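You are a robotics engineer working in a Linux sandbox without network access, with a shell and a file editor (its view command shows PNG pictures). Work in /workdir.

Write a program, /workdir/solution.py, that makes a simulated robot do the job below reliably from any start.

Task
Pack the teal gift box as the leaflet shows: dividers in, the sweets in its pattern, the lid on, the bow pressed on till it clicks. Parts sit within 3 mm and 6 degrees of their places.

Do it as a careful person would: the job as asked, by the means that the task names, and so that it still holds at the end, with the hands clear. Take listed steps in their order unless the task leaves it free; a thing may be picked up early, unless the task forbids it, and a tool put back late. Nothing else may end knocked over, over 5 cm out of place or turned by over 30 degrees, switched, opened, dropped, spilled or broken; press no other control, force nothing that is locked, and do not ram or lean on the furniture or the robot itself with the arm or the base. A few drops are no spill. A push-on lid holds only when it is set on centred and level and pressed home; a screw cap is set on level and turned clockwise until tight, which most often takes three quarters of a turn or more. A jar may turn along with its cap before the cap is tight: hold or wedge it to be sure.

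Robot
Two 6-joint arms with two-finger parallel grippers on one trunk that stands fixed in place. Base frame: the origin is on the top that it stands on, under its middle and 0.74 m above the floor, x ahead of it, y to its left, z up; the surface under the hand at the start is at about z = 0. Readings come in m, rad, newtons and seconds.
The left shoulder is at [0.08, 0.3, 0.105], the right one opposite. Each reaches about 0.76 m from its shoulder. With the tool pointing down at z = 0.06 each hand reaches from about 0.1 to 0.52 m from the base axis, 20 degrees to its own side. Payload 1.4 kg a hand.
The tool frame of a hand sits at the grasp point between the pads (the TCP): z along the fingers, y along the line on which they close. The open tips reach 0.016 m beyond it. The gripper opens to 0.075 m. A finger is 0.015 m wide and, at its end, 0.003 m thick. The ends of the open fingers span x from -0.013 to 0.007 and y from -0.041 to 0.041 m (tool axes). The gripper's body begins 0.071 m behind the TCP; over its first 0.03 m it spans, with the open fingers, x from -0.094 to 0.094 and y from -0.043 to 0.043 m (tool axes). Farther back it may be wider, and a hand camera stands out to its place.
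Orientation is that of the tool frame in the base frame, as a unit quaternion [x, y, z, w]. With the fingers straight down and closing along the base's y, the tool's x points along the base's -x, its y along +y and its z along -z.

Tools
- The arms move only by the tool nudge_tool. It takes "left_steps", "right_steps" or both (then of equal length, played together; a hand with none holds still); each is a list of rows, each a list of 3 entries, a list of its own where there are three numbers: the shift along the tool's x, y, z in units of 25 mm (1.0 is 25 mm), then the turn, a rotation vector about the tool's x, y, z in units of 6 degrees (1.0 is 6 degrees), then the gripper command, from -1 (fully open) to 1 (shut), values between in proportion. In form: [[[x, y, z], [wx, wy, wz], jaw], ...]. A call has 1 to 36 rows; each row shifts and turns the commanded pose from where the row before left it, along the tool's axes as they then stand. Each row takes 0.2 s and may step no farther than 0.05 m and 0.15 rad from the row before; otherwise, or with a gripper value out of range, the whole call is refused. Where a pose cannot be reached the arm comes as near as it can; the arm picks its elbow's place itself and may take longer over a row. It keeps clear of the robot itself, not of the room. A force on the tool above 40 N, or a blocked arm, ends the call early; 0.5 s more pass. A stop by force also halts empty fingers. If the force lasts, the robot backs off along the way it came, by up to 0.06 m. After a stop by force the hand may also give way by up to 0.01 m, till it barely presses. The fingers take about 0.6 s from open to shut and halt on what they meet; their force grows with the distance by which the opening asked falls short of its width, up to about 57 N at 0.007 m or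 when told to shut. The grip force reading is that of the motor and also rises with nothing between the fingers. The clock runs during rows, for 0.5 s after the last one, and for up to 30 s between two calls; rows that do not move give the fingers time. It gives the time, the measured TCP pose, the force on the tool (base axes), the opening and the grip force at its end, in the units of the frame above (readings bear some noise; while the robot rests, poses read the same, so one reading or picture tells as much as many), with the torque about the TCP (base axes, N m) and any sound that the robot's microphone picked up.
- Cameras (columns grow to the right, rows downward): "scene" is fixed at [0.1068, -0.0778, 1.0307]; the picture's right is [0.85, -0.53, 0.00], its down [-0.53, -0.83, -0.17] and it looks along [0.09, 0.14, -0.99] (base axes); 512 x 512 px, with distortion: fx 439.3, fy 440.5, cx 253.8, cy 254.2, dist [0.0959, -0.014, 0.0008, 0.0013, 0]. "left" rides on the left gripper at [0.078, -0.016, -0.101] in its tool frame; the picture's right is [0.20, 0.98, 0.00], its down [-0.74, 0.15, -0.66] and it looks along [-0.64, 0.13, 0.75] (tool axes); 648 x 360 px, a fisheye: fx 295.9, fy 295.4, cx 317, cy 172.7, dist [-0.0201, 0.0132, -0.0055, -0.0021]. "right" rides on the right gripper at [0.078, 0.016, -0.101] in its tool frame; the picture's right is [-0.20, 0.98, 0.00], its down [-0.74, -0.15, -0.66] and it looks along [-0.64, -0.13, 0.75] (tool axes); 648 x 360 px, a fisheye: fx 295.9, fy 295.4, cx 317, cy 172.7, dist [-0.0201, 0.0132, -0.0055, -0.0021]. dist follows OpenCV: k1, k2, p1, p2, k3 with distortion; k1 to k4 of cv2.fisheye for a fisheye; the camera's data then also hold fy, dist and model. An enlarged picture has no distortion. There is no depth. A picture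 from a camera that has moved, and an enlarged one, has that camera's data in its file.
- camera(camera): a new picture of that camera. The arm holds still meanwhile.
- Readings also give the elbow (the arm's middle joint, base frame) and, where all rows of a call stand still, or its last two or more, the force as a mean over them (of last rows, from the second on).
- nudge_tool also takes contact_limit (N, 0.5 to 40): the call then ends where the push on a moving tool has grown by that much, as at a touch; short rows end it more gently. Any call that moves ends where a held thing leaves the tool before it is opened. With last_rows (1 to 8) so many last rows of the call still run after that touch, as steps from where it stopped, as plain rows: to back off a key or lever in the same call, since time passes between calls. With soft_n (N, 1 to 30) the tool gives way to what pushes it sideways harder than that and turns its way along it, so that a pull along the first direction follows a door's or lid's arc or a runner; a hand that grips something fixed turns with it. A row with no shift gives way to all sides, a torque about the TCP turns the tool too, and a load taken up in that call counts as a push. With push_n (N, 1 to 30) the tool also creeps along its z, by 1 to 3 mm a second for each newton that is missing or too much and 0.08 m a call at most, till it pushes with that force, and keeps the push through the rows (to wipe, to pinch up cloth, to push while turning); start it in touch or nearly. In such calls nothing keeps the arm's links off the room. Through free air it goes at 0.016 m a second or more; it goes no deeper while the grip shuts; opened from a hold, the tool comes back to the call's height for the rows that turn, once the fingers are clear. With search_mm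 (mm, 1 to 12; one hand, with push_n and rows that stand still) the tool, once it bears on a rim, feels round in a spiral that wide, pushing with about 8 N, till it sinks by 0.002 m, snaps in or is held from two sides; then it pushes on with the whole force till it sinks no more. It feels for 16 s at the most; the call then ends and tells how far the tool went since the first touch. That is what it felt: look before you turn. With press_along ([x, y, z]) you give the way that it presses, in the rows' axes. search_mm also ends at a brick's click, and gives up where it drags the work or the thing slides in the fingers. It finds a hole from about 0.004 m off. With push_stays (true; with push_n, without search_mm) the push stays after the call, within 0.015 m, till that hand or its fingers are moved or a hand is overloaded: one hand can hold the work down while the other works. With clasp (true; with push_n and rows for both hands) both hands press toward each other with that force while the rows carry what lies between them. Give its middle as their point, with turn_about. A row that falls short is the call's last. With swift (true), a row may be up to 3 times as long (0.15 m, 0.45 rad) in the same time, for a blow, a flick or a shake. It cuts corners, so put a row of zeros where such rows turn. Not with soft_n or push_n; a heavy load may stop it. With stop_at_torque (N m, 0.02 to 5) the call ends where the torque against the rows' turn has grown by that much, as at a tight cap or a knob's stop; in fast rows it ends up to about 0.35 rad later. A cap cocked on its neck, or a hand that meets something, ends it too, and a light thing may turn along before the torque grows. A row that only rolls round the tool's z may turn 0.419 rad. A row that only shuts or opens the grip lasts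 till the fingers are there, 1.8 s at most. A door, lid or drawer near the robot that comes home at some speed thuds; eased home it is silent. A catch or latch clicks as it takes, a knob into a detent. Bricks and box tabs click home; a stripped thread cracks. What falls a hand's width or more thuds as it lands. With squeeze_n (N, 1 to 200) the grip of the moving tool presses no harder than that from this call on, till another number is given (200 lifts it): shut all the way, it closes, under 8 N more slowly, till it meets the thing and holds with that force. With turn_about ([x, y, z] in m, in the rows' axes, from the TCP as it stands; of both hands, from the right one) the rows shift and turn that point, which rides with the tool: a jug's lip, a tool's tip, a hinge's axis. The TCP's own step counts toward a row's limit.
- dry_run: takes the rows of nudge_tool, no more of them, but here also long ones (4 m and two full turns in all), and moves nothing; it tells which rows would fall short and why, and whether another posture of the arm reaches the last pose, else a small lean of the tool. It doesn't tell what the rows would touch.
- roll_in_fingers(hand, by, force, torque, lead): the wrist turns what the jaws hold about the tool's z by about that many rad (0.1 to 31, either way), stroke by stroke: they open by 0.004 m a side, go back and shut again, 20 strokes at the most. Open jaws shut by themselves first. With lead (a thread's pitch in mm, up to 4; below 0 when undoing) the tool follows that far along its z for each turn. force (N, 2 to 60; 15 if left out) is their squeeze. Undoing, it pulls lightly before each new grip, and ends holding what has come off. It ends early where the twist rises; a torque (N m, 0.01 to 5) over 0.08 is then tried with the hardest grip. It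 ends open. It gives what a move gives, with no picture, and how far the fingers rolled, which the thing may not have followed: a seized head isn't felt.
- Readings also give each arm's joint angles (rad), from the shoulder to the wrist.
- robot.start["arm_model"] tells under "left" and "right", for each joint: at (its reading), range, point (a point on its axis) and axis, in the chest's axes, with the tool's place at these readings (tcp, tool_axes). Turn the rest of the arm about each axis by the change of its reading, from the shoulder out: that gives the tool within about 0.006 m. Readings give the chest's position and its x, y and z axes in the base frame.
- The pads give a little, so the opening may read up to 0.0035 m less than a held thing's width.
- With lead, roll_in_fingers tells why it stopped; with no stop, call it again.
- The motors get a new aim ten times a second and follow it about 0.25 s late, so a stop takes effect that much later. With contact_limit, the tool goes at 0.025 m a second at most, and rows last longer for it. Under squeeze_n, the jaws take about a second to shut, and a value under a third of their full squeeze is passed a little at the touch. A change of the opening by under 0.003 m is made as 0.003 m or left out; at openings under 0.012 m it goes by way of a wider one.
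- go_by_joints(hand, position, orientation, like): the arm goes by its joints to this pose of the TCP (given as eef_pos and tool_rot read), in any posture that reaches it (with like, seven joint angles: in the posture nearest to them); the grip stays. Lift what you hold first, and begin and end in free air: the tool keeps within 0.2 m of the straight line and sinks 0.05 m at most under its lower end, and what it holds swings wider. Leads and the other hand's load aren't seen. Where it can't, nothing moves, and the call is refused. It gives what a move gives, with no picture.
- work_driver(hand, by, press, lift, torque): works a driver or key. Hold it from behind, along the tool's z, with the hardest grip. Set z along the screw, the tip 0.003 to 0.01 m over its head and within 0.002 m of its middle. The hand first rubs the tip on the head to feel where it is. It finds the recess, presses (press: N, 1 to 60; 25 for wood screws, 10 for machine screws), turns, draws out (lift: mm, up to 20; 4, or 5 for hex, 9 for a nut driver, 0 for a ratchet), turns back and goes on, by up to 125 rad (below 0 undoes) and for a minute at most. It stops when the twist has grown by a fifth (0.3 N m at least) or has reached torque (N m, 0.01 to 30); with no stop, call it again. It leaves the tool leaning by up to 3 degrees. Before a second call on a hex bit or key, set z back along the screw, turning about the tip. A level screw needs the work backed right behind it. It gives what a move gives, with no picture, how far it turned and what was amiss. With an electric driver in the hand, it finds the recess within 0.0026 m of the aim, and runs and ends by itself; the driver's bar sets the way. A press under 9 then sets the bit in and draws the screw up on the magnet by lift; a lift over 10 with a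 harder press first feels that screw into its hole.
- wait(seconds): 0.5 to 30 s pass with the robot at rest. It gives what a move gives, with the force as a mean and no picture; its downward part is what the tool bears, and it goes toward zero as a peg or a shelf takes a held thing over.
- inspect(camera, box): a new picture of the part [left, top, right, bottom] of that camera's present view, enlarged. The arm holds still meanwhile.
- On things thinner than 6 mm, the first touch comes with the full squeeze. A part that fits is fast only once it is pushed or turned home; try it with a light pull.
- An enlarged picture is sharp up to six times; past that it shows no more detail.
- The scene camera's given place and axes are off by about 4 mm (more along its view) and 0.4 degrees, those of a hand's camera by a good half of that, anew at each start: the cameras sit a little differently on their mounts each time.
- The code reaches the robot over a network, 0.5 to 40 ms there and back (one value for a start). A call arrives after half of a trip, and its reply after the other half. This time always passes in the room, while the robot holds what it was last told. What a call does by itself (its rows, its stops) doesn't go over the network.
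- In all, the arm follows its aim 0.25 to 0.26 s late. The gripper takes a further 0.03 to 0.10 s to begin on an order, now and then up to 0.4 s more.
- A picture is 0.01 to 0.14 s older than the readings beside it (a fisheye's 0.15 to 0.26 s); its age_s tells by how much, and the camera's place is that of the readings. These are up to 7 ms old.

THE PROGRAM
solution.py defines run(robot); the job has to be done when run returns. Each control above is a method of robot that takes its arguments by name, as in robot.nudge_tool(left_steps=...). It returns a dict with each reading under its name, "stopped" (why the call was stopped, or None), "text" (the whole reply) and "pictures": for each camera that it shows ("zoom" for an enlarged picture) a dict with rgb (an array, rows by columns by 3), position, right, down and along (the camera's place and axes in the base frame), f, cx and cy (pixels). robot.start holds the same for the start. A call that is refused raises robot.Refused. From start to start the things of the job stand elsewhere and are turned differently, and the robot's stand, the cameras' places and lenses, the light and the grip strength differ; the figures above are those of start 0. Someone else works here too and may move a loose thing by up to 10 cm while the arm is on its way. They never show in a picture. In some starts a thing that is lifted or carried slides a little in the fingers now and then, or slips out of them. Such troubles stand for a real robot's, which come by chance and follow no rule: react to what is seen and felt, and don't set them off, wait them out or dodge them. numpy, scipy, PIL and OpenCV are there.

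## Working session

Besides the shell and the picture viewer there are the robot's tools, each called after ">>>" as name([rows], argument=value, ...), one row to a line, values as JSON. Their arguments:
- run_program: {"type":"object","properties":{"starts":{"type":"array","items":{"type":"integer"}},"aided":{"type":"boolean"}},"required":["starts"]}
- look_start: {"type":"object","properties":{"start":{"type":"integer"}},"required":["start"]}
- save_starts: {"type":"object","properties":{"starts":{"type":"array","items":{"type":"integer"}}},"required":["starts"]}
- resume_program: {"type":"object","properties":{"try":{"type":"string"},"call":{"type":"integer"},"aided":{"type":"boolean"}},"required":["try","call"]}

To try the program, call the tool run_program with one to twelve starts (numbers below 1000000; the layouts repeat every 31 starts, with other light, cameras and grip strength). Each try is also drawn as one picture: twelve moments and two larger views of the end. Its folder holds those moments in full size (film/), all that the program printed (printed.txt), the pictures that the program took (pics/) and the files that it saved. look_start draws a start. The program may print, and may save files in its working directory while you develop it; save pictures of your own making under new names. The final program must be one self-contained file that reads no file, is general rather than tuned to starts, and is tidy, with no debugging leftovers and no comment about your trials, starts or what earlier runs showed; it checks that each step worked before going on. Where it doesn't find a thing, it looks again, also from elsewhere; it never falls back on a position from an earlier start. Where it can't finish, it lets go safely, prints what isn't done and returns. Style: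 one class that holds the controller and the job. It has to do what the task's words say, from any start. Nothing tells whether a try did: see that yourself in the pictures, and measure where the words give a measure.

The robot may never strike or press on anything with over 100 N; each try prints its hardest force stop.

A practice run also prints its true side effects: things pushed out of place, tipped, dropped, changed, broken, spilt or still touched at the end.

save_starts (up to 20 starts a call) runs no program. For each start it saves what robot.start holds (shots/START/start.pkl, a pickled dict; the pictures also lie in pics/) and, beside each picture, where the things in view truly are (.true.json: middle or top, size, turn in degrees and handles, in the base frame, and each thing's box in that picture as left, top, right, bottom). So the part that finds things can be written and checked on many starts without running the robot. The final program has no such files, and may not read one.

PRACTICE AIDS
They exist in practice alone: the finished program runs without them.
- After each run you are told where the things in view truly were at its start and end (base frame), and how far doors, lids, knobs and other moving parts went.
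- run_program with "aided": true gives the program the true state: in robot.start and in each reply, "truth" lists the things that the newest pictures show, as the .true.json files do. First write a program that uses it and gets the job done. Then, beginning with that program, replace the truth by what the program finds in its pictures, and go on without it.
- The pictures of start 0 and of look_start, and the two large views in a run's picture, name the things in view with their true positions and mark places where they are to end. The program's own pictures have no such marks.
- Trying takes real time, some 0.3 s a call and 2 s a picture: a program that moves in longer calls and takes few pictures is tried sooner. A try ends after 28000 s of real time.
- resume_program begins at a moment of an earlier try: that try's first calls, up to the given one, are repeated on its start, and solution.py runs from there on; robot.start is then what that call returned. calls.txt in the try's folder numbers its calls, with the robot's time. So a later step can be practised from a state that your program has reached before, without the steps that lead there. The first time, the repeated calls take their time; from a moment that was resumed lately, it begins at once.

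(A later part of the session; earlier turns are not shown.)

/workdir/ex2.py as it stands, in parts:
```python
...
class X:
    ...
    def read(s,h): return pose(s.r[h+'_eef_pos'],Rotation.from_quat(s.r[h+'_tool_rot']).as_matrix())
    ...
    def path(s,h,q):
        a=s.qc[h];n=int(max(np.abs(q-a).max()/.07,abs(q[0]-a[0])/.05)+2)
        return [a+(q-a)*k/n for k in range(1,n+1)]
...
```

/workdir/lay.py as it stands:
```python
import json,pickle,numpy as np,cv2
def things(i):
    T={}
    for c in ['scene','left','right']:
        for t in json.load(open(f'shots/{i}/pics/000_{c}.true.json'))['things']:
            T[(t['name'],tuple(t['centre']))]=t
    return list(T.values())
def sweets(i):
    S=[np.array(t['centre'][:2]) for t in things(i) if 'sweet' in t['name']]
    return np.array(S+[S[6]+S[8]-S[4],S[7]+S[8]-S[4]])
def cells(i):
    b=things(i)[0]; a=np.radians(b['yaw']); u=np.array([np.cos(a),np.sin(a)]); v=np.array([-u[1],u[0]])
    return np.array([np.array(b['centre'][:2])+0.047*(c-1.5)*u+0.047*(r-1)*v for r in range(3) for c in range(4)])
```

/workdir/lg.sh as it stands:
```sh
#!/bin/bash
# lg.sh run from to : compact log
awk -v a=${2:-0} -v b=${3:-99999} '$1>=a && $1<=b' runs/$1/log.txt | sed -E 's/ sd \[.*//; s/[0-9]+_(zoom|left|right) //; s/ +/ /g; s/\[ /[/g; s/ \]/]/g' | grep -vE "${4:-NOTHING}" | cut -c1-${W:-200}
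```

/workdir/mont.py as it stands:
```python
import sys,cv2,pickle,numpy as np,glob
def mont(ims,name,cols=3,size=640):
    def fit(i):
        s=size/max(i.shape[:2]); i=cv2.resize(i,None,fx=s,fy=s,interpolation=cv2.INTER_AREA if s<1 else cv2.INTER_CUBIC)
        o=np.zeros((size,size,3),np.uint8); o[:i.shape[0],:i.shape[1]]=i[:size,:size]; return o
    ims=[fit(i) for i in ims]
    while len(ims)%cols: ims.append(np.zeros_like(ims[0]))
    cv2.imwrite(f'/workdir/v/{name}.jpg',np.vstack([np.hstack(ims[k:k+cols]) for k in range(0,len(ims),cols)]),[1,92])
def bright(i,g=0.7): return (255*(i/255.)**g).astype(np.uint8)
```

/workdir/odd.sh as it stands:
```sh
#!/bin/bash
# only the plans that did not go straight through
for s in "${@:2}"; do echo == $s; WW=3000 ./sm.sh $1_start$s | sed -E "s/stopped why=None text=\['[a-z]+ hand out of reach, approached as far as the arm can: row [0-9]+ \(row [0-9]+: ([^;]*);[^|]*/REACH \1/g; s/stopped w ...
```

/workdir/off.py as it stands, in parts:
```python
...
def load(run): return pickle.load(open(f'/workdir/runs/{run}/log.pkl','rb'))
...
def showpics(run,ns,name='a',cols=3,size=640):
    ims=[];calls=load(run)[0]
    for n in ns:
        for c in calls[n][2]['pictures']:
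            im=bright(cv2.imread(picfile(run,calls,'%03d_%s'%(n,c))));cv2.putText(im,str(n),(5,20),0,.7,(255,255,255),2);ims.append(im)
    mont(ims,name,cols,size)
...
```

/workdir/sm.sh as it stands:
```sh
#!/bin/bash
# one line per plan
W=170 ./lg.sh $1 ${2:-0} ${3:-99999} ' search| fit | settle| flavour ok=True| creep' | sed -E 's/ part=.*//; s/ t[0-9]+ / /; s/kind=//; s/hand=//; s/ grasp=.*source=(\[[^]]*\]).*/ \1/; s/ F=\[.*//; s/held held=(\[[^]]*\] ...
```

```bash
cd /workdir && cat src/f_robot.py; cat e14.py
```

```text
# ---------------------------------------------------------------- the controller and the job

HANDS = ("left", "right")
FULL_OPENING = 0.075
DEAD_BAND = np.array([6.5, 10.3, 7.5, 7.5, 6.3, 6.3]) * 1e-3
DITHER = np.array([9, 12, -11, 7.5, 5, 9]) * 1e-3
STIFFNESS = np.array([80, 80, 80, 10, 10, 10])
ASIDE = {"left": [(135, 0.26), (0, 0.13)], "right": [(42, 0.12), (-90, 0.12)]}
TOUR = [(0.09, 0.14, -10), (0.18, 0.12, 40), (0.19, 0.14, -20), (0.31, 0.1, 0), (0.32, -0.08, -10), (0.3, -0.08, -110),
        (0.23, -0.21, -115), (0.22, -0.23, -30), (0.19, -0.03, -15), (0.11, -0.15, -25)]
LEAST_SHARE = {"dark": 0.4, "trim": 0.35}
SLOTS = {"left": slice(0, 30), "right": slice(30, 60), "scene": slice(60, 66),
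         "box": slice(66, 72), "part": slice(72, 78)}
ARM_ERRORS = np.array([[0.03, 0.02, 0.02, 0.03, 0.03, 0.035],
                       [0.0, 0.03, 0.03, 0.15, 0.15, 0.15],
                       [0.001, 0.001, 0.0015, 0.006, 0.006, 0.0],
                       [0.0012, 0.0012, 0.0012, 0.007, 0.007, 0.005],
                       [0.002, 0.002, 0.002, 0.005, 0.005, 0.005]])
OFFSET, SAG, BASE, LOCAL, MOUNT = range(5)


class Unfinished(Exception):
    """The job cannot be finished."""


class GiftBoxPacker:
    """Moves the arms, keeps track of where things truly are, and packs the box.

    The arms are not where they read. One Kalman filter therefore estimates each arm's errors
    (joint offsets, sag, its base, a rest that holds near the last look only, its camera's mount)
    together with the scene camera, the box and the part that is being worked on.
    """

    def __init__(self, robot):
        self.robot, self.reading = robot, robot.start
        chest = pose(self.reading["chest position"], np.array(self.reading["chest axes"]).T)
        self.arms = {}
        for hand in HANDS:
            self.arms[hand] = arm = SimpleNamespace(
                chain=make_chain(self.reading["arm_model"][hand], chest), jaw=-1.0, aside=False, shallow=0.0,
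                mount=inv(self.read_pose(hand)) @ given_pose(self.reading["pictures"][hand]))
            self.rebase(hand)
            arm.looked_from = arm.aim
        self.posts = np.array([(0, 0)] + [arm.chain["points"][0, :2] for arm in self.arms.values()])
        self.start_filter()
        self.kind, self.holder, self.origin, self.clicked = STEPS[0], None, None, False
        self.homes, self.mirages, self.lost, self.upset = [], [], [], False
        self.share, self.random = 0.0, np.random.default_rng(0)
        self.views, self.looks, self.packed, self.failures, self.faults = [], 0, [], [], []

    # ------------------------------------------------------------ where things are

    def start_filter(self):
        self.state, self.anchors = np.zeros(78), {}
        self.covariance = np.diag(np.r_[np.tile(ARM_ERRORS.ravel(), 2), np.zeros(18)] ** 2)
        self.assume("scene", given_pose(self.robot.start["pictures"]["scene"]), spread((4, 4, 8), 0.4))
        self.assume("box", np.eye(4), spread(1, 1))
        self.assume("part", np.eye(4), spread(1, 1))

    def read_pose(self, hand):
        turn = Rotation.from_quat(self.reading[hand + "_tool_rot"]).as_matrix()
        return pose(self.reading[hand + "_eef_pos"], turn)

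    def read_angles(self, hand):
        coarse = np.array(self.reading[hand + "_joint angles"])[JOINTS]
        fine = solve_angles(self.arms[hand].chain, self.read_pose(hand), coarse)
        return coarse if fine is None else fine

    def opening(self, hand):
        return self.reading[hand + "_opening"]

    def kinship(self, hand, angles):
        """How much of the error that the last look found still holds at these joint angles."""
        return np.exp(-(norm(angles - self.arms[hand].looked_from) / 0.9) ** 2)

    def tool(self, hand, angles=None, state=None):
        """The true pose of the tool at these joint readings (the present ones if left out)."""
        chain = self.arms[hand].chain
        angles = self.read_angles(hand) if angles is None else angles
        errors = (self.state if state is None else state)[SLOTS[hand]].reshape(5, 6)
        T, points, axes = forward(chain, angles)
        lever = -np.cross(axes, apply(T, (-0.03, 0, -0.08)) - points)[:, 2]
        T = forward(chain, angles + errors[OFFSET] + errors[SAG] * lever)[0]
        foot = pose(chain["points"][0])
        return moved(stepped(foot, errors[BASE]) @ inv(foot) @ T, errors[LOCAL] * self.kinship(hand, angles))

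    def mount(self, hand, state=None):
        return stepped(self.arms[hand].mount, (self.state if state is None else state)[SLOTS[hand]][24:])

    def estimate(self, slot, state=None):
        """The pose of the scene camera, the box or the part; a held part's is in its tool's frame."""
        return stepped(self.anchors[slot], (self.state if state is None else state)[SLOTS[slot]])

    def camera(self, name, angles=None, state=None):
        if name == "scene":
            return self.estimate("scene", state)
        return self.tool(name, angles, state) @ self.mount(name, state)

    def assume(self, slot, T, covariance):
        """Starts the estimate of a pose anew."""
        index = SLOTS[slot]
        self.anchors[slot], self.state[index] = T, 0
        self.covariance[index], self.covariance[:, index] = 0, 0
        self.covariance[index, index] = covariance

    def doubt(self, slot, covariance):
        self.covariance[SLOTS[slot], SLOTS[slot]] += covariance

    def angles_for(self, hand, goal):
        """Joint readings at which the tool is truly at the goal, or None if that is out of reach."""
        chain = self.arms[hand].chain
        angles = solve_angles(chain, goal)
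        for _ in range(3):
            if joint_room(chain, angles) < -0.15:
                return None
            aim = forward(chain, angles)[0] @ inv(self.tool(hand, angles)) @ goal
            angles = solve_angles(chain, aim, angles)
        return angles if joint_room(chain, angles) > 0.025 else None

    # ------------------------------------------------------------ looking

    def picture(self, name, box=None):
        reply = self.robot.camera(camera=name) if box is None else self.robot.inspect(camera=name, box=box)
        picture = dict(reply["pictures"][name if box is None else "zoom"])
        picture["cx"], picture["cy"] = picture["cx"] - 0.5, picture["cy"] - 0.5
        if name in HANDS:
            self.carry_errors_over(name)
        picture["camera"] = self.camera(name)
        return picture

    def enlarged(self, name, point, radius):
        """An enlarged picture of what lies within this radius of a point in the base frame."""
        lens = self.robot.start["pictures"][name]
        size = np.array(lens["rgb"].shape[1::-1])
        local = apply(inv(self.camera(name)), point)
        half = int(np.clip(lens["f"] * radius / norm(local), size[0] / 12, size[1] / 2))
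        middle = np.clip(project(lens, local), half, size - half).astype(int)
        return self.picture(name, np.r_[middle - half, middle + half].tolist())

    def carry_errors_over(self, hand):
        """Lets the local part of an arm's error fade with the way gone since its last look."""
        angles = self.read_angles(hand)
        if np.array_equal(angles, self.arms[hand].looked_from):
            return
        kept = self.kinship(hand, angles)
        index = slice(SLOTS[hand].start + 18, SLOTS[hand].start + 24)
        self.state[index] *= kept
        self.covariance[index] *= kept
        self.covariance[:, index] *= kept
        self.covariance[index, index] += (1 - kept ** 2) * np.diag(ARM_ERRORS[LOCAL] ** 2) + spread(0.6, 0.15)
        self.arms[hand].looked_from = angles

    def arm_shapes(self, hand):
        """Rough solids round an arm and its hand, in the base frame."""
        T, joints, _ = forward(self.arms[hand].chain, self.read_angles(hand))
        cube = np.array(list(itertools.product((-0.038, 0.038), repeat=3)))
        return ([solid(np.r_[a + cube, b + cube]) for a, b in zip(joints, joints[1:])]
                + placed(T, finger_shapes(self.opening(hand), 10) + PALM + CAMERA_HOUSING))

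    def blockers(self, name):
        """What of the robot hides a camera's view, in that camera's frame."""
        if name == "scene":
            return placed(inv(self.camera(name)), POLE + self.arm_shapes("left") + self.arm_shapes("right"))
        return placed(inv(self.mount(name)), finger_shapes(self.opening(name), 1.5) + PALM)

    def forecast(self, seen):
        """The pose seen(state), its slopes along the state, and its covariance."""
        guess = seen(self.state)
        slopes = np.column_stack([step_of(inv(guess) @ seen(self.state + 1e-5 * e))
                                  for e in np.eye(len(self.state))]) / 1e-5
        return guess, slopes, slopes @ self.covariance @ slopes.T + spread(0.01, 0.005)

    def measure(self, seen, pictures, solids, colour, blockers, slot=None, slack=None):
        """Fits solids whose pose in the camera is seen(state), and takes a good fit into the filter.

        The thing in the slot may have been displaced within slack; that is believed if it fits clearly better.
        """
        (guess, slopes, prior), least = self.forecast(seen), LEAST_SHARE.get(colour, 0.45)
        fit = fit_outline(pictures, solids, colour, guess, 2 * prior, blockers)
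        if slack is not None and fit.share < 0.9:
            wider = prior + slopes[:, SLOTS[slot]] @ slack @ slopes[:, SLOTS[slot]].T
            other = fit_outline(pictures, solids, colour, guess, 2 * wider, blockers)
            if other.share > max(fit.share, least) + 0.1:
                self.note("displaced", slot=slot, share=fit.share)  #dev
                self.doubt(slot, slack)
                fit, prior = other, wider
        self.note("fit", fit=vars(fit), guess=guess, prior=prior, colour=colour, pictures=pictures, solids=solids, blockers=blockers)  #dev
        self.share = fit.share
        if fit.share < least or fit.count < 15:
            return False
        noise = np.linalg.inv(fit.information + 1e-6 * np.linalg.inv(prior))
        innovation = step_of(inv(guess) @ fit.pose)
        innovation += noise @ np.linalg.solve(2 * prior, innovation)
        weights = np.linalg.inv(prior + noise + spread(0.15, 0.1))
        if innovation @ weights @ innovation > 60:
            self.note("surprise", value=innovation @ weights @ innovation)  #dev
            return False
        target = stepped(guess, prior @ weights @ innovation)
        for _ in range(2):
            miss = step_of(inv(seen(self.state)) @ target)
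            self.state += self.covariance @ slopes.T @ np.linalg.solve(prior, miss)
        self.covariance -= self.covariance @ slopes.T @ weights @ slopes @ self.covariance
        return True

    def in_camera(self, name, slot, angles=None, state=None):
        """The pose of the box or the part in a camera's frame."""
        if slot == "part" and self.holder == name:
            return inv(self.mount(name, state)) @ self.estimate(slot, state)
        return inv(self.camera(name, angles, state)) @ self.estimate(slot, state)

    def sight(self, name, pictures, slot, solids, colour, in_box=(), slack=None):
        """Measures the box or the part in pictures that this camera has just taken.

        Solids that stand in the box, given in its frame, are known to hide what is behind them,
        and to leave no edge where a divider is seen against them.
        """
        angles = self.read_angles(name) if name in HANDS else None
        blockers = self.blockers(name) + placed(self.in_camera(name, "box"), in_box)
        if slot == "box" and self.holder == name:
            blockers += placed(self.in_camera(name, "part"), self.kind.shape)
        if slot == "part" and self.kind.slender:
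            blockers += veils(placed(self.in_camera(name, "box"), self.contents()))
        return self.measure(lambda state: self.in_camera(name, slot, angles, state),
                            pictures, solids, colour, blockers, slot, slack)

    def sight_fingers(self, hand, picture):
        """Finds how the camera sits on its hand from the outline of the fingers."""
        return self.measure(lambda state: inv(self.mount(hand, state)), [picture],
                            finger_shapes(self.opening(hand)), "dark",
                            placed(inv(self.mount(hand)), PALM))

    # ------------------------------------------------------------ moving

    def rebase(self, hand):
        """Takes the present reading for the commanded pose."""
        arm = self.arms[hand]
        arm.aim = self.read_angles(hand)
        arm.command = forward(arm.chain, arm.aim)[0]

    def play(self, paths, **options):
        """Plays joint paths, given by hand, as rows; tells whether they ran to their end."""
        rows = {hand: self.rows_for(hand, path) for hand, path in paths.items()}
        count = max(len(steps) for steps in rows.values())
        for hand, steps in rows.items():
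            steps += [[[0, 0, 0], [0, 0, 0], self.arms[hand].jaw]] * (count - len(steps))
        for first in range(0, count, 36):
            self.reading = self.robot.nudge_tool(
                **{hand + "_steps": steps[first:first + 36] for hand, steps in rows.items()}, **options)
            self.clicked |= any(sound in self.reading["text"] for sound in ("snap", "click"))
            if self.reading["stopped"] or "out of reach" in self.reading["text"]:
                self.note("stopped", why=self.reading["stopped"], text=[l for l in self.reading["text"].split("\n") if ": [" not in l and len(l) > 30])  #dev
                for hand in paths:
                    self.rebase(hand)
                return False
        return True

    def rows_for(self, hand, path):
        arm, rows = self.arms[hand], []
        for angles in np.clip(path, arm.chain["range"][:, 0] + 0.01, arm.chain["range"][:, 1] - 0.01):
            step = gap(forward(arm.chain, angles)[0], arm.command)
            parts = int(max(norm(step[:3]) / 0.04, norm(step[3:]) / 0.125, np.abs(angles - arm.aim).max() / 0.25)) + 1
            for between in np.linspace(arm.aim, angles, parts + 1)[1:]:
                T = forward(arm.chain, between)[0]
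                step = step_of(inv(arm.command) @ T)
                rows.append([(step[:3] / 0.025).tolist(), (step[3:] / (6 * DEG)).tolist(), arm.jaw])
                arm.command = T
            arm.aim = angles
        return rows

    def sweep(self, hand, start, end, pace):
        """A joint path that swings the tool about the arm's foot and keeps what it holds level."""
        chain = self.arms[hand].chain
        A, B = forward(chain, start)[0], forward(chain, end)[0]
        foot, swing = chain["points"][0], (end[0] - start[0]) * chain["axes"][0, 2]
        turn = swing + (end[5] - start[5]) * chain["axes"][5, 2]
        turn += wrap(yaw_of(B @ inv(A)) - turn)
        tip = rotvec(inv(A) @ pose(turn=-turn * UP) @ B)
        reach = apply(pose(turn=-swing * UP), B[:3, 3] - foot) + foot - A[:3, 3]
        length = norm(reach) + abs(swing) * norm(B[:2, 3] - foot[:2])
        count = int(max(length / pace, (abs(turn) + norm(tip)) / 0.09)) + 2
        path = [start]
        for share in 0.5 - 0.5 * np.cos(np.linspace(0, np.pi, count + 1)[1:]):
            position = apply(pose(foot, share * swing * UP), A[:3, 3] + share * reach - foot)
            goal = pose(position, (pose(turn=share * turn * UP) @ A @ pose(turn=share * tip))[:3, :3])
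            angles = solve_angles(chain, goal, path[-1])
            path.append(angles if joint_room(chain, angles) > 0.02 else start + share * (end - start))
        return path[1:-1] + [end]

    def line(self, hand, start, end, pace):
        """A straight path, commanded ahead by each joint's friction so that it stays straight."""
        chain = self.arms[hand].chain
        A, B = forward(chain, start)[0], forward(chain, end)[0]
        step = gap(B, A)
        path, last = [], start
        for share in np.linspace(0, 1, int(norm(step[:3]) / pace) + 2)[1:]:
            angles = solve_angles(chain, moved(A, share * step), last)
            last = start + share * (end - start) if angles is None else angles
            path.append(last + np.clip(2 * (last - start), -DEAD_BAND, DEAD_BAND))
        return path + path[-1:]

    def overhead(self, hand, T, height):
        """Joint angles for this pose lifted to a height, drawn toward the arm's foot if need be."""
        inward = unit(np.r_[self.arms[hand].chain["points"][0, :2] - T[:2, 3], 0])
        for pull in np.arange(0, 0.2, 0.01):
            angles = self.angles_for(hand, moved(T, UP * max(0, height - T[2, 3]) + pull * inward))
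            if angles is not None:
                return angles
        return self.arms[hand].aim

    def folded(self, hand, swing, radius):
        """The pose of a tool at this radius from its arm's foot, swung outward by so many degrees."""
        foot = self.arms[hand].chain["points"][0]
        yaw = np.sign(foot[1]) * swing * DEG
        return pointing_down((foot[0] + radius * np.cos(yaw), foot[1] + radius * np.sin(yaw), 0.11), yaw)

    def route(self, hand, goal, aside=False):
        """The joint path to a goal, by way of a clear height unless it is close by.

        An arm swings aside and back folded in, which keeps it within the table's bounds.
        """
        arm, end = self.arms[hand], self.angles_for(hand, goal)
        if end is None:
            return None
        here = self.tool(hand, arm.aim)
        step = gap(goal, here)
        stops = [arm.aim, end]
        if norm(step[:2]) > 0.05 or norm(step[3:]) > 0.3:
            between = [here, self.folded(hand, 20, 0.13), goal] if aside != arm.aside else [here, goal]
            stops[1:1] = [self.overhead(hand, T, self.kind.travel * MM) for T in between]
        arm.aside = aside
        return [angles for a, b in zip(stops, stops[1:]) if np.abs(a - b).max() > 1e-3
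                for angles in self.sweep(hand, a, b, 0.024)] + [end]

    def go(self, hand, goal):
        """Moves to a goal and shakes the joints, ever less, so that they rest free of friction."""
        self.park(*set(HANDS) - {hand})
        path = None if goal is None else self.route(hand, goal)
        if path is None:
            return False
        end = path.pop()
        shakes = [end + DITHER * size * (-1) ** k for k, size in enumerate(np.linspace(2.1, 0.7, 7))]
        self.play({hand: path + shakes + [end] * 3})
        self.rebase(hand)
        return norm(gap(goal, self.tool(hand))[:3]) < 0.01

    def glide(self, hand, goal):
        """Moves in a straight line, as out of a tight place."""
        end = self.angles_for(hand, goal)
        return end is not None and self.play({hand: self.line(hand, self.arms[hand].aim, end, 0.006) + [end]})

    def lower(self, hand, goal, pace):
        """Glides down to a goal, creeps on while friction holds the arm back, and eases off; gives how high it ends."""
        arm, end = self.arms[hand], self.angles_for(hand, goal)
        if end is not None and self.play({hand: self.line(hand, arm.aim, end, pace)}):
            for _ in range(3):
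                self.note("creep", miss=gap(goal, self.tool(hand))[:3] * 1e3)  #dev
                if not 0.7 * MM < gap(self.tool(hand), goal)[2] < 7 * MM:
                    break
                self.play({hand: [arm.aim + 0.7 * (end - self.read_angles(hand))] * 2})
            self.play({hand: [self.read_angles(hand)]})
        return gap(self.tool(hand), goal)[2]

    def set_jaw(self, hand, opening):
        self.arms[hand].jaw = float(np.clip(1 - 2 * opening / FULL_OPENING, -1, 1))

    def grip(self, hand, opening, **options):
        self.set_jaw(hand, opening)
        self.play({hand: [self.arms[hand].aim] * 2}, **options)

    def facing(self, hand, point):
        """The yaw from the arm's foot toward a point."""
        way = point[:2] - self.arms[hand].chain["points"][0, :2]
        return np.arctan2(way[1], way[0])

    def press(self, hand, force):
        """Pushes down with the fingertips and eases off; each joint is commanded as far ahead as it will yield."""
        rest = self.arms[hand].aim
        T, points, axes = forward(self.arms[hand].chain, rest)
        ahead = -force * jacobian(T @ pose((0, 0, FINGER_TIP)), points, axes)[2] / STIFFNESS
        if self.play({hand: [rest + share * ahead for share in (0.2, 0.4, 0.6, 0.8, 1, 1)]}):
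            self.note("pushing", F=self.reading[hand + "_force"], drift=gap(self.read_pose(hand), T) * np.r_[[1e3] * 3, [57.3] * 3])  #dev
            self.play({hand: [rest + share * ahead for share in (0.7, 0.4, 0.1, 0)]})

    def park(self, *hands, stance=0):
        """Takes these arms clear of the work: an empty one aside, a laden one back over its source."""
        paths = {}
        for hand in hands:
            laden = hand == self.holder
            goal = raised(self.tool(hand, self.origin), 0.05) if laden else self.folded(hand, *ASIDE[hand][stance])
            if norm(gap(goal, self.tool(hand))[:3]) > 0.025:
                paths[hand] = self.route(hand, goal, not laden) or [self.arms[hand].aim]
        if paths:
            self.play(paths)


def experiment(p):
    """whole job; one part of each kind in DROP is let go on its way"""
    rnd=np.random.default_rng(int(p.robot.start['left_eef_pos'][0]*1e5));put=p.put;done=set();nth={k:rnd.integers(1,5) for k in DROP}
    def dropping(hand,place):
        if p.kind.name in DROP and p.kind.name not in done and len(p.open_places(p.kind))<=nth[p.kind.name]:
            done.add(p.kind.name)
            goal=p.easiest(hand,p.estimate('box')@place,p.kind.turns[1],inv(p.estimate('part')))[1]@inv(p.estimate('part'))
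            path=p.route(hand,raised(goal,.057));k=max(2,int(len(path)*rnd.uniform(*DROP[p.kind.name])))
            rows=p.rows_for(hand,path[:k]);p.set_jaw(hand,p.opening(hand)+.008)
            for r in rows[-3:]: r[2]=p.arms[hand].jaw
            for a in range(0,len(rows),36): p.reading=p.robot.nudge_tool(**{hand+'_steps':rows[a:a+36]},squeeze_n=200 if a+36>=len(rows) else p.kind.squeeze)
            p.rebase(hand);p.grip(hand,0,squeeze_n=p.kind.squeeze)
            tr=p.robot.camera(camera='scene').get('truth',[]);c=p.tool(hand)[:3,3]
            p.note('dropped',at=c*1e3,inbox=apply(inv(p.estimate('box')),c)*1e3,t=[(np.array(t['centre'])*1e3,t['tilt']) for t in tr if p.kind.name in t['name'] and (t['tilt']>3 or t['centre'][2]>.022)])
            return False
        return put(hand,place)
    p.put=dropping
    p.pack()
DROP={'chocolate':(.6,.9),'coconut':(.6,.9),'lid':(.3,.9),'bow':(.3,.9)}
```

```bash
cd /workdir && WW=330 ./odd.sh 032 114 | head -50
```

```text
== 114
172 short left 0.247 [210.6 232.6 8.]|failed
311 chocolate right 0.023 [372.5 -303.5 4.]|surprise value=64.454|failed
348 chocolate right 2.047 [373. -304. 4.]|surprise value=63.667|lie upright=0.765 best=0.688|flavour ok=False rgb=[117.2 48.6 52.6 97.]|failed
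465 chocolate left 2.307 [183.5 149.5 4.]|failed
507 chocolate right 3.106 [380.8 -233.3 4.]|flavour ok=False rgb=[160.6 139.7 109.4 140.]|failed
515 chocolate right 5.09 [385.8 -238.3 4.]|flavour ok=False rgb=[147.5 127.9 100.6 120.]|failed
551 chocolate left 2.32 [305.5 282. 4.]|failed
588 chocolate left 2.322 [16.7 614.4 4.]|failed
626 chocolate left 2.308 [298.2 303.6 4.]|failed
664 chocolate right 4.054 [185.5 139.6 4.]|failed
703 chocolate left 2.319 [325.8 179.8 4.]|failed
761 chocolate right 3.1 [236. -415. 4.]|D1.2|G26.2|dropped at=[131.3 -14.8 93.7] inbox=[-55.7 -24.6 93.7] t=[(array([161., -53., 20.]), 177)]|failed
```

```bash
cd /workdir && W=210 ./lg.sh 032_start114 280 520 'creep' | head -90; python - <<'E'
import sys;sys.path.insert(0,'/workdir')
from lay import *
for t in things(21): print(t['name'],[round(x*1e3) for x in t.get('centre',t.get('middle',[]))])
E
```

```text
280 t649 grip opening=1.9 F=56.0 held=[0.7 0. -0.3] [0. 0.4 0.]
285 t661 fit teal share 0.97 n 301 d [2. -1.2 -1.3] [-0.2 -0.2 -0.1]
285 t661 fit gold share 0.99 n 66 d [0.3 -0.1 0.4] [-0.3 0.2 0.]
288 t664 fit teal share 1.00 n 223 d [0.4 0.4 0.3] [-0.1 0. 0.2]
288 t664 fit gold share 0.97 n 65 d [-0.1 -0. 0.] [-0.1 0.1 0.]
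288 t664 settle miss=[0.8 1.5 0.8 0. 0.2 0.3] error=2.254
291 t668 fit teal share 0.99 n 227 d [0.1 0.4 0.2] [-0. 0. -0.1]
291 t668 fit gold share 0.97 n 64 d [-0. -0. -0.] [-0. 0.1 0.]
291 t668 settle miss=[1. -1.3 2.5 -0.2 0. 0.] error=2.407
294 t671 fit teal share 1.00 n 228 d [-0.2 0.7 -0.1] [-0. 0.1 0.1]
294 t671 fit gold share 0.97 n 65 d [-0. -0. -0.] [-0. 0.1 0.]
294 t671 settle miss=[0.2 -1. -0.9 -0.2 0. 0.1] error=1.442
297 t675 fit teal share 1.00 n 222 d [-0.2 -1.1 -0.1] [-0. 0. -0.1]
297 t675 fit gold share 0.97 n 64 d [0. 0. -0.] [-0. 0. 0.]
297 t675 settle miss=[-1.1 3.1 -2.4 0.7 0.1 -0.1] error=4.662
300 t678 fit teal share 1.00 n 229 d [0.1 0.9 0.] [-0. 0. 0.1]
300 t678 fit gold share 0.97 n 64 d [-0. -0. -0.] [-0. 0. 0.]
300 t678 settle miss=[0.4 -0.9 0.9 -0.1 -0.1 -0.1] error=1.293
300 t678 held held=[-8.4 -0. 22.2] [-0.1 -179.3 -0.6] opening=1.9
305 t684 down miss=[0.8 -0.4 -2.2] F=[0.2, -2.7, -1.3]
311 t696 fit teal share 0.98 n 444 d [-0.1 -1.7 0.] [-0.1 -0.2 0.1]
311 t696 fit gold share 0.92 n 138 d [0.7 0.2 -0.4] [0. 0.2 0.1]
311 t696 check miss=[-1.4 0.3 1.8] tilt=0.185 est [46.7 -1.4 6.8] true [47.4 -0.6 14.]
311 t696 search name=chocolate looks=3 found=[[384.0, -236.0], [372.0, -304.0], [216.0, -367.0], [296.0, 311.0]]
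311 t696 search name=chocolate looks=3 found=[[384.0, -236.0], [372.0, -304.0], [216.0, -367.0], [296.0, 311.0]]
311 t696 plan kind=chocolate hand=right cost=0.023 grasp=[-0. 0. 31.8] [0. 180. 0.] source=[372.5 -303.5 4.] [0. 0. 0.] index=[-70.5 47.]
315 t724 fit rough share 0.80 n 77 d [20.4 -38.2 -3.] [-0.6 0.1 -0.1]
315 t724 surprise value=64.454
315 t724 failed 
315 t724 search name=chocolate looks=0 found=[]
321 t729 search name=chocolate looks=1 found=[[373.0, -304.0], [387.0, -240.0], [327.0, -255.0]]
327 t738 search name=chocolate looks=2 found=[[373.0, -304.0], [387.0, -240.0], [327.0, -255.0]]
348 t797 search name=chocolate looks=3 found=[[373.0, -304.0], [387.0, -240.0], [327.0, -255.0], [118.0, 192.0]]
348 t797 plan kind=chocolate hand=right cost=2.047 grasp=[-0. 0. 31.8] [0. 180. 0.] source=[373. -304. 4.] [0. 0. -15.] index=[-70.5 47.]
352 t821 fit rough share 0.75 n 70 d [29.5 -31.6 -3.2] [-0.6 -0.2 -0.1]
352 t821 surprise value=63.667
353 t821 lie upright=0.765 best=0.688
354 t821 fit rough share 0.75 n 80 d [0.2 -0.1 -0.3] [-0.3 0.1 -0.]
354 t821 flavour ok=False rgb=[117.2 48.6 52.6 97.]
354 t821 failed 
354 t821 search name=chocolate looks=0 found=[]
360 t827 search name=chocolate looks=1 found=[[387.0, -239.0]]
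366 t835 search name=chocolate looks=2 found=[[387.0, -239.0]]
388 t898 search name=chocolate looks=3 found=[[387.0, -239.0], [184.0, 150.0]]
410 t964 search name=chocolate looks=4 found=[[387.0, -239.0], [184.0, 150.0], [232.0, -416.0], [254.0, -358.0], [274.0, -303.0], [291.0, -252.0], [304.0, -239.0]]
410 t964 plan kind=chocolate hand=right cost=0.024 grasp=[-0. 0. 31.8] [0. 180. 0.] source=[303.8 -238.8 4.] [0. 0. 15.] index=[-70.5 47.]
412 t979 fit rough share 0.99 n 108 d [-3.7 -3.2 -1.3] [-0.3 -0.5 -0.1]
412 t979 flavour ok=True rgb=[36.4 20.7 14.4 125.]
414 t982 fit rough share 0.94 n 89 d [-0. -1.2 -0.5] [-0.1 0.2 0.]
414 t982 flavour ok=True rgb=[31.9 18.4 12.8 133.]
414 t982 settle miss=[0.1 -0.8 -0.5 -0.1 0. -0.2] error=0.887
418 t987 down miss=[-0.3 -0.3 0.8] part=[301.1 -243.1 2.2] [-0. -0. 15.] F=[3.9, 0.4, 0.1]
419 t989 grip opening=27.3 F=1.6 held=[0.7 0. -1.1] [0. 0.2 0.]
423 t998 fit teal share 0.97 n 272 d [1.6 -0.2 0.2] [-0.4 -0.1 -0.1]
424 t998 fit rough share 0.81 n 46 d [-0.2 -0.1 0.1] [-0. -0.1 -0.]
427 t1002 fit teal share 1.00 n 247 d [0.5 0.5 -0.4] [-0.1 0. 0.]
428 t1002 fit rough share 0.98 n 56 d [0. 0.1 -0.] [-0. -0.1 0.]
428 t1002 settle miss=[0.6 -1.5 0.2 -0.2 0.1 0.2] error=1.642
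431 t1005 fit teal share 1.00 n 248 d [-0.2 -0.4 -0.] [-0. 0. -0.]
432 t1005 fit rough share 0.98 n 56 d [-0. 0. 0.1] [-0. -0.1 0.]
432 t1005 settle miss=[-0.9 0.3 -0.5 0.1 0.1 -0.] error=1.092
432 t1005 held held=[0.9 -0. 30.6] [-0. -179.9 -0.1] opening=27.3
435 t1009 down miss=[0.9 0. -0.2] F=[-1.9, -4.8, -1.2]
440 t1015 fit teal share 1.00 n 319 d [0.1 0.4 -0.2] [-0. 0. -0.1]
441 t1015 fit rough share 0.83 n 80 d [0.1 0.7 0.3] [-0. 0.1 0.]
441 t1015 flavour ok=True rgb=[25.4 13.5 8.3 93.]
441 t1015 check miss=[0.1 -0.2 0.1] tilt=0.008 est [-70.4 46.8 5.1] true [-71.1 47.4 20.]
441 t1015 search name=chocolate looks=4 found=[[387.0, -239.0], [184.0, 150.0], [232.0, -416.0], [254.0, -358.0], [274.0, -303.0], [291.0, -252.0]]
441 t1015 plan kind=chocolate hand=right cost=0.012 grasp=[-0. 0. 31.8] [0. 180. 0.] source=[273.5 -303. 4.] [0. 0. 0.] index=[70.5 47.]
443 t1025 fit rough share 0.98 n 102 d [6.3 3.7 -1.2] [-0.5 -0.3 -0.1]
443 t1025 flavour ok=True rgb=[29.8 16.7 11.3 104.]
445 t1029 fit rough share 0.94 n 87 d [0.4 -1.4 0.1] [0. 0. -0.]
445 t1029 flavour ok=True rgb=[27.5 15.4 10.8 116.]
445 t1029 settle miss=[0.9 -1.1 0.2 -0.1 -0. -0.1] error=1.469
447 t1032 down miss=[0.4 -0.2 0.5] part=[279.1 -300.3 2.8] [-0. -0. -0.] F=[-0.3, 0.6, 0.0]
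448 t1034 grip opening=26.2 F=6.5 held=[-0.3 0. -0.5] [0. 0.3 0.]
452 t1042 fit teal share 1.00 n 211 d [2.2 -3. -0.4] [-0.1 -0.5 0.1]
453 t1042 fit rough share 0.75 n 41 d [0.2 -0. -0.3] [-0. -0.1 -0.]
456 t1045 fit teal share 0.97 n 190 d [0.7 0. 0.1] [-0. -0.2 -0.1]
457 t1045 fit rough share 1.00 n 54 d [-0. -0.1 0.] [-0. -0.1 -0.]
457 t1045 settle miss=[0.2 0.4 0. -0.2 0. -0.2] error=0.444
457 t1045 held held=[-0.2 -0.1 31.5] [0. -179.8 -0.] opening=26.2
459 t1048 down miss=[-0.3 -0.6 0.4] F=[0.0, -0.4, 0.1]
464 t1054 fit teal share 0.98 n 235 d [-0.3 -0.1 0.] [0.4 0.1 -0.1]
465 t1054 fit rough share 0.90 n 85 d [0.6 -0. -0.1] [0.1 0.1 -0.]
465 t1054 flavour ok=True rgb=[29.2 16.5 10.7 99.]
465 t1054 check miss=[-0.1 0.4 -0.] tilt=0.014 est [70.4 47.4 5.] true [70.3 47.7 20.]
465 t1054 search name=chocolate looks=4 found=[[387.0, -239.0], [184.0, 150.0], [232.0, -416.0], [254.0, -358.0], [291.0, -252.0]]
465 t1054 plan kind=chocolate hand=left cost=2.307 grasp=[2.3 0. 31.9] [-0. -161. -0.] source=[183.5 149.5 4.] [0. 0. 15.] index=[-70.5 -47.]
469 t1075 fit rough share 0.24 n 24 d [3.8 -13.7 -8.6] [-0.2 0. -0.]
teal gift box [162, -65, 13]
long divider [179, 202, 17]
long divider [213, 208, 17]
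short divider [248, 214, 17]
short divider [282, 221, 17]
short divider [317, 227, 17]
chocolate sweet [305, -236, 19]
chocolate sweet [286, -293, 19]
chocolate sweet [267, -350, 19]
chocolate sweet [247, -407, 19]
coconut sweet [362, -255, 19]
coconut sweet [343, -312, 19]
coconut sweet [323, -369, 19]
coconut sweet [304, -426, 19]
pink sweet [419, -274, 19]
pink sweet [399, -331, 19]
```

```bash
cd /workdir && cat off.py; sed -n 1,120p src/e_find.py
```

```text
import pickle,cv2,sys,json,glob,numpy as np
from mont import *
exec(open('/workdir/solution.py').read())
class Fake:
    replay=1
    class Refused(Exception): pass
    def __init__(s,start): s.start=start
def packer(i): return GiftBoxPacker(Rec(Fake(pickle.load(open(f'/workdir/shots/{i}/start.pkl','rb')))))
def load(run): return pickle.load(open(f'/workdir/runs/{run}/log.pkl','rb'))
def picfile(run,calls,id):
    ids=['%03d_%s'%(i,c) for i,x in enumerate(calls) for c in sorted(x[2]['pictures'])]
    fs=sorted(glob.glob(f'/workdir/runs/{run}/pics/*.png'),key=lambda f:(int(f.split('/')[-1].split('_')[0]),f))
    assert len(fs)==len(ids),(len(fs),len(ids))
    return fs[ids.index(id)]
def pic(run,calls,id,shift=True):
    n,c=id.split('_');p=dict(calls[int(n)][2]['pictures'][c]);p['rgb']=cv2.imread(picfile(run,calls,id))[...,::-1].copy()
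    if shift: p['cx']-=.5;p['cy']-=.5
    return p
def overlay(p,T,solids,blockers=(),im=None,col=(0,255,0),s=1):
    if im is None: im=cv2.resize(bright(p['rgb'][...,::-1]),None,fx=s,fy=s,interpolation=cv2.INTER_CUBIC)
    P,N=outline(p,T,solids,blockers)
    for u in project(p,apply(T,P)): cv2.circle(im,tuple(np.round(((u+.5)*s-.5)*16).astype(int).tolist()),14,col,-1,cv2.LINE_AA,4)
    return im
def showfits(run,ns,name='a',cols=3,size=640,which=-1):
    calls,notes,_=load(run);ims={}
    for n,tag,k in notes:
        if tag=='fit' and n in ns:
            id=k['pictures'][which];p=pic(run,calls,id);S=[solid(c) for c in k['solids']];B=[solid(c) for c in k['blockers']]
            im=overlay(p,k['guess'],S,B,ims.get(id),(255,80,0));ims[id]=overlay(p,k['fit']['pose'],S,B,im)
    for id,im in ims.items(): cv2.putText(im,id,(5,20),0,.7,(255,255,255),2)
    mont(list(ims.values()),name,cols,size)
def showpics(run,ns,name='a',cols=3,size=640):
    ims=[];calls=load(run)[0]
    for n in ns:
        for c in calls[n][2]['pictures']:
            im=bright(cv2.imread(picfile(run,calls,'%03d_%s'%(n,c))));cv2.putText(im,str(n),(5,20),0,.7,(255,255,255),2);ims.append(im)
    mont(ims,name,cols,size)
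def jpic(run,id):
    p=json.load(open(f'/workdir/runs/{run}/pics/{id}.json'));p['rgb']=cv2.imread(f'/workdir/runs/{run}/pics/{id}.png')[...,::-1].copy();p['cx']-=.5;p['cy']-=.5;return p
def getfit(run,n,colour=None,i=-1):
    calls,notes,_=load(run);k=[k for m,tag,k in notes if m==n and tag=='fit' and colour in(None,k['colour'])][i]
    return k,[pic(run,calls,id) for id in k['pictures']],[solid(c) for c in k['solids']],[solid(c) for c in k['blockers']]
def zoomfit(run,n,colour=None,s=3,i=-1,T=None,S=None):
    k,P,S0,B=getfit(run,n,colour,i);p=P[-1];T=k['fit']['pose'] if T is None else T;S=S or S0
    im=overlay(p,T,S,B,s=s);u=project(p,apply(T,outline(p,T,S,B)[0]))
    if not len(u): return im
    c=(u.min(0)+u.max(0))/2;h=max(np.ptp(u,axis=0).max()/2+15,40)
    return cv2.getRectSubPix(im,(int(2*h*s),)*2,tuple((c*s).tolist()))


# ---------------------------------------------------------------- finding things anywhere on the table

TABLE = (np.array([0.0, -0.62]), np.array([0.66, 0.76]))
HAND_SIGHT = 0.36


def top_view(pictures, height, cell, bounds=TABLE):
    """Pictures laid flat on a level plane, the sharpest on top: rows run along y, columns along x."""
    xs, ys = (np.arange(low, high, cell) for low, high in zip(*bounds))
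    points = np.stack(np.broadcast_arrays(xs[None], ys[:, None], height), -1)
    rgb, sharpness = np.zeros(points.shape, np.uint8), np.zeros(points.shape[:2])
    for picture in pictures:
        local = apply(inv(picture["camera"]), points[::4, ::4])
        pixels, depth = (cv2.resize(a, None, fx=4, fy=4)[2:len(ys) + 2, 2:len(xs) + 2]
                         for a in (np.pad(b, ((0, 1), (0, 1), (0, 0)), "edge").astype(np.float32)
                                   for b in (project(picture, local), local)))
        sharp = picture["f"] / norm(depth) ** 2 * in_view(picture, pixels, 2) * (depth[..., 2] > 0.3 * norm(depth))
        sharp *= cv2.remap(picture["hidden"], pixels, None, cv2.INTER_NEAREST) == 0
        if picture.get("model") == "fisheye":
            sharp *= norm(depth) < HAND_SIGHT
        better = sharp > sharpness
        rgb[better] = cv2.remap(picture["rgb"], pixels, None, cv2.INTER_LINEAR)[better]
        sharpness[better] = sharp[better]
    seen = sharpness > 0
    rgb[~seen] = np.median(rgb[seen], axis=0) if seen.any() else 0
    return {"rgb": rgb, "seen": seen, "points": points + np.r_[cell / 2, cell / 2, 0], "cell": cell}


def stencil(view, yaw, half_length, half_width, size):
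    """A square mask that shows a rectangle of this size in mm, turned by yaw."""
    steps = np.arange(-size, size + 1) * view["cell"] / MM
    x, y = np.meshgrid(steps, steps)
    along, across = x * np.cos(yaw) + y * np.sin(yaw), y * np.cos(yaw) - x * np.sin(yaw)
    inside = np.minimum(half_length - np.abs(along), half_width - np.abs(across))
    return np.clip(inside * MM / view["cell"] + 0.5, 0, 1).astype(np.float32)


def patches(view, mask, close, trim, least):
    """The patches of a mask that lie wholly in view, each with its middle, size in mm and yaw.

    Gaps up to twice close are filled first, and then strands up to twice trim are dropped.
    """
    mask = mask.astype(np.uint8)
    for operation, radius in ((cv2.MORPH_CLOSE, close), (cv2.MORPH_OPEN, trim)):
        disc = cv2.getStructuringElement(cv2.MORPH_ELLIPSE, (2 * radius + 1,) * 2)
        mask = cv2.morphologyEx(mask, operation, disc)
    labels, _ = ndimage.label(mask)
    fringe = ndimage.binary_dilation(~view["seen"], iterations=3, border_value=1)
    found = []
    for label, window in enumerate(ndimage.find_objects(labels), 1):
        inside = labels[window] == label
        if inside.sum() >= least and not fringe[window][inside].any():
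            points = view["points"][window][inside][:, :2]
            middle, sizes, angle = cv2.minAreaRect((points / MM).astype(np.float32))
            found.append(SimpleNamespace(
                middle=np.array(middle) * MM, length=max(sizes), width=min(sizes), area=inside.sum(),
                yaw=(angle + 90 * (sizes[1] > sizes[0])) * DEG))
    return found


def round_patches(view, mask, close, trim, low, high):
    """Middles of the patches that a round thing makes, also seen at a slant; the roundest first."""
    found = [p for p in patches(view, mask, close, trim, 0.5 * low ** 2)
             if low < p.width < high and p.length < 2.6 * p.width and p.area > 0.65 * p.length * p.width]
    return [p.middle for p in sorted(found, key=lambda p: p.length / p.width)]


def find_box(pictures):
    """The pose at which the box's rim best suits the teal in the pictures, at its foot and at its top."""
    views = [top_view(pictures, height, 3 * MM) for height in (0.002, 0.026)]
    low, high = ((tint(view, "veiled teal") > 0).astype(np.float32) for view in views)
    best = (0.55, [])
    for yaw in np.arange(0, np.pi, 3 * DEG):
        inner, outer, around = (stencil(views[0], yaw, 99 + k, 75.5 + k, 50) for k in (-10, 0, 12))
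        rim, ring = (cv2.filter2D(teal, -1, mask / mask.sum(), borderType=cv2.BORDER_CONSTANT)
                     for teal, mask in (((low + high) / 2, outer - inner), (low * high, around - outer)))
        spot = np.unravel_index((rim - ring).argmax(), rim.shape)
        if rim[spot] - ring[spot] > best[0]:
            best = (rim[spot] - ring[spot], [flat(*views[0]["points"][spot][:2], yaw)])
    find_box.score = best[0]  #dev
    return {"box": best[1]}


def find_dividers(pictures):
    view = top_view(pictures, 0.019, MM)
    streaks = patches(view, tint(view, "gold") > 0, 3, 0, 300)
    return {kind: [flat(*p.middle, p.yaw, 0.008) for p in streaks
                   if -10 < p.length - length < 28 and p.width < 34 and p.area > 2.4 * p.length]
            for kind, length in (("long", 184), ("short", 137))}


def find_lid(pictures):
    """The lid is clear, so it is found by its gold stud."""
    view = top_view(pictures, 0.041, MM)
    return {"lid": [flat(*xy) for xy in round_patches(view, tint(view, "gold") > 0, 3, 1, 10, 25)]}


def find_bow(pictures):
    view = top_view(pictures, 0.012, MM)
    return {"bow": [flat(*xy) for xy in round_patches(view, tint(view, "red") > 0, 4, 5, 38, 60)]}


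def find_sweets(pictures, bounds=TABLE):
    """Sweets are round patches that are dark brown, pink or speckled."""
    view = top_view(pictures, 0.018, MM, bounds)
    red, green, blue = np.moveaxis(cv2.GaussianBlur(view["rgb"].astype(np.float32), (0, 0), 1.5), 2, 0)
    other = (tint(view, "teal") > 0) | (tint(view, "gold") > 0)
    pink = ((red - green) / (red + green + 12) > 0.17) & (blue > np.maximum(0.92 * green, 0.36 * red))
    pink &= red > 0.7 * np.median(red)
    dark = (green < 0.42 * np.median(green)) & (red > green) & (red < 2.2 * green) & ~pink
    shade = np.log(view["rgb"].sum(2, dtype=np.float32) + 30)
    grain = cv2.medianBlur(np.abs(shade - cv2.medianBlur(shade, 5)), 5)
    speckled = (grain > max(0.012, 2.5 * np.median(grain[view["seen"]]))) & ~dark & ~pink & ~other
    speckled &= green > 0.6 * np.median(green)
    around = cv2.medianBlur(view["rgb"], 71)
    dark &= (green < 0.6 * around[..., 1]) | (around[..., 1] > 1.2 * around[..., 0])
    find_sweets.view = dict(view, masks=[dark, speckled, pink])  #dev
    return {kind: [flat(*xy, 0, 0.004) for xy in round_patches(view, mask, 2, 7, 21, 40)]
```

```bash
cd /workdir && cat > t57.py <<'E'
exec(open('off.py').read())
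run='032_start114'
calls,notes,_=load(run)
for i in list(range(316,328))+list(range(466,470)): print(i,calls[i][0],list(calls[i][2]['pictures']),end='; ')
showpics(run,[i for i in range(316,328) if calls[i][2]['pictures']]+[315,469],'a',4,400)
E
python t57.py; cat t53.py
```

```text
316 nudge_tool []; 317 inspect ['zoom']; 318 inspect ['zoom']; 319 inspect ['zoom']; 320 inspect ['zoom']; 321 inspect ['zoom']; 322 nudge_tool []; 323 inspect ['zoom']; 324 inspect ['zoom']; 325 inspect ['zoom']; 326 inspect ['zoom']; 327 inspect ['zoom']; 466 nudge_tool []; 467 nudge_tool []; 468 nudge_tool []; 469 inspect ['zoom']; exec(open('off.py').read())
import os
from lay import sweets
def views(run):
    calls,notes,_=load(run);V=[]
    B=[k['box'] for n,t,k in notes if t=='fit' and k['colour']=='teal' and k['fit']['share']>.6][-2]
    for name,ps in pickle.load(open(f'runs/{run}/views.pkl','rb')):
        V.append((name,[dict(pic(run,calls,q['id']),camera=q['camera'],hidden=cv2.imdecode(q['hidden'],0)) for q in ps]))
    b=calls[0][2]['truth'][0];Bt=flat(*b['centre'][:2],yaw_of(B)+wrap(b['yaw']*DEG-yaw_of(B),np.pi))
    views.fix=B@inv(Bt)
    return V,calls
if __name__=='__main__':
  for s in sys.argv[1:]:
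    run=glob.glob('runs/03[1-9]_start'+s)[-1][5:];V,calls=views(run);tr=calls[0][2]['truth']
    want={k:np.array([t['centre'][:2] for t in tr if k in t['name']]) for k in('box','long','short')}
    S=sweets(int(s)%31);want.update(chocolate=S[:4],coconut=S[4:8],pink=S[8:])
    want={k:apply(views.fix,np.c_[v,np.zeros(len(v))])[:,:2] for k,v in want.items()}
    R=[];sc=[]
    for n,ps in V:
        R.append({k:v for f in(find_box,find_dividers,find_sweets,find_lid,find_bow) for k,v in f(ps).items()})
        if R[-1]['box']: sc.append('%s%d %.2f e%.0f/%.0f'%(n[0],len(ps),find_box.score,norm(R[-1]['box'][0][:2,3]-want['box'][0])*1e3,wrap(yaw_of(R[-1]['box'][0])-tr[0]['yaw']*DEG,np.pi)/DEG))
    print(s,np.round(calls[0][2]['pictures']['scene']['position'],1),', '.join(sc))
    for label,sel in (('scene',lambda n:n=='scene'),('hands',lambda n:n!='scene')):
        out=[]
        for k in list(R[0])[1:]:
            F=[]
            for (n,ps),r in zip(V,R):
                if sel(n):
                    for T in r[k]:
                        if all(norm(T[:2,3]-f)>.018 for f in F): F.append(T[:2,3])
            F=np.array(F).reshape(-1,2)
            if k in want:
                d=norm(F[:,None]-want[k]);hit=(d<.02).any(0).sum();false=F[(d>=.02).all(1)];worst=d.min(1)[d.min(1)<.02].max(initial=0)
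                if hit<len(want[k]) or len(false) or worst>.012 or len(F)>len(want[k]): out.append('%s %d/%d(%d) e%.0f %s'%(k[:5],hit,len(want[k]),len(F),worst*1e3,str((false*1e2).round().astype(int).tolist() or '').replace(' ','')))
            elif len(F)!=1: out.append('%s %s'%(k,(F*1e3).round().astype(int).tolist()))
        print('  ',label,'; '.join(out))
```

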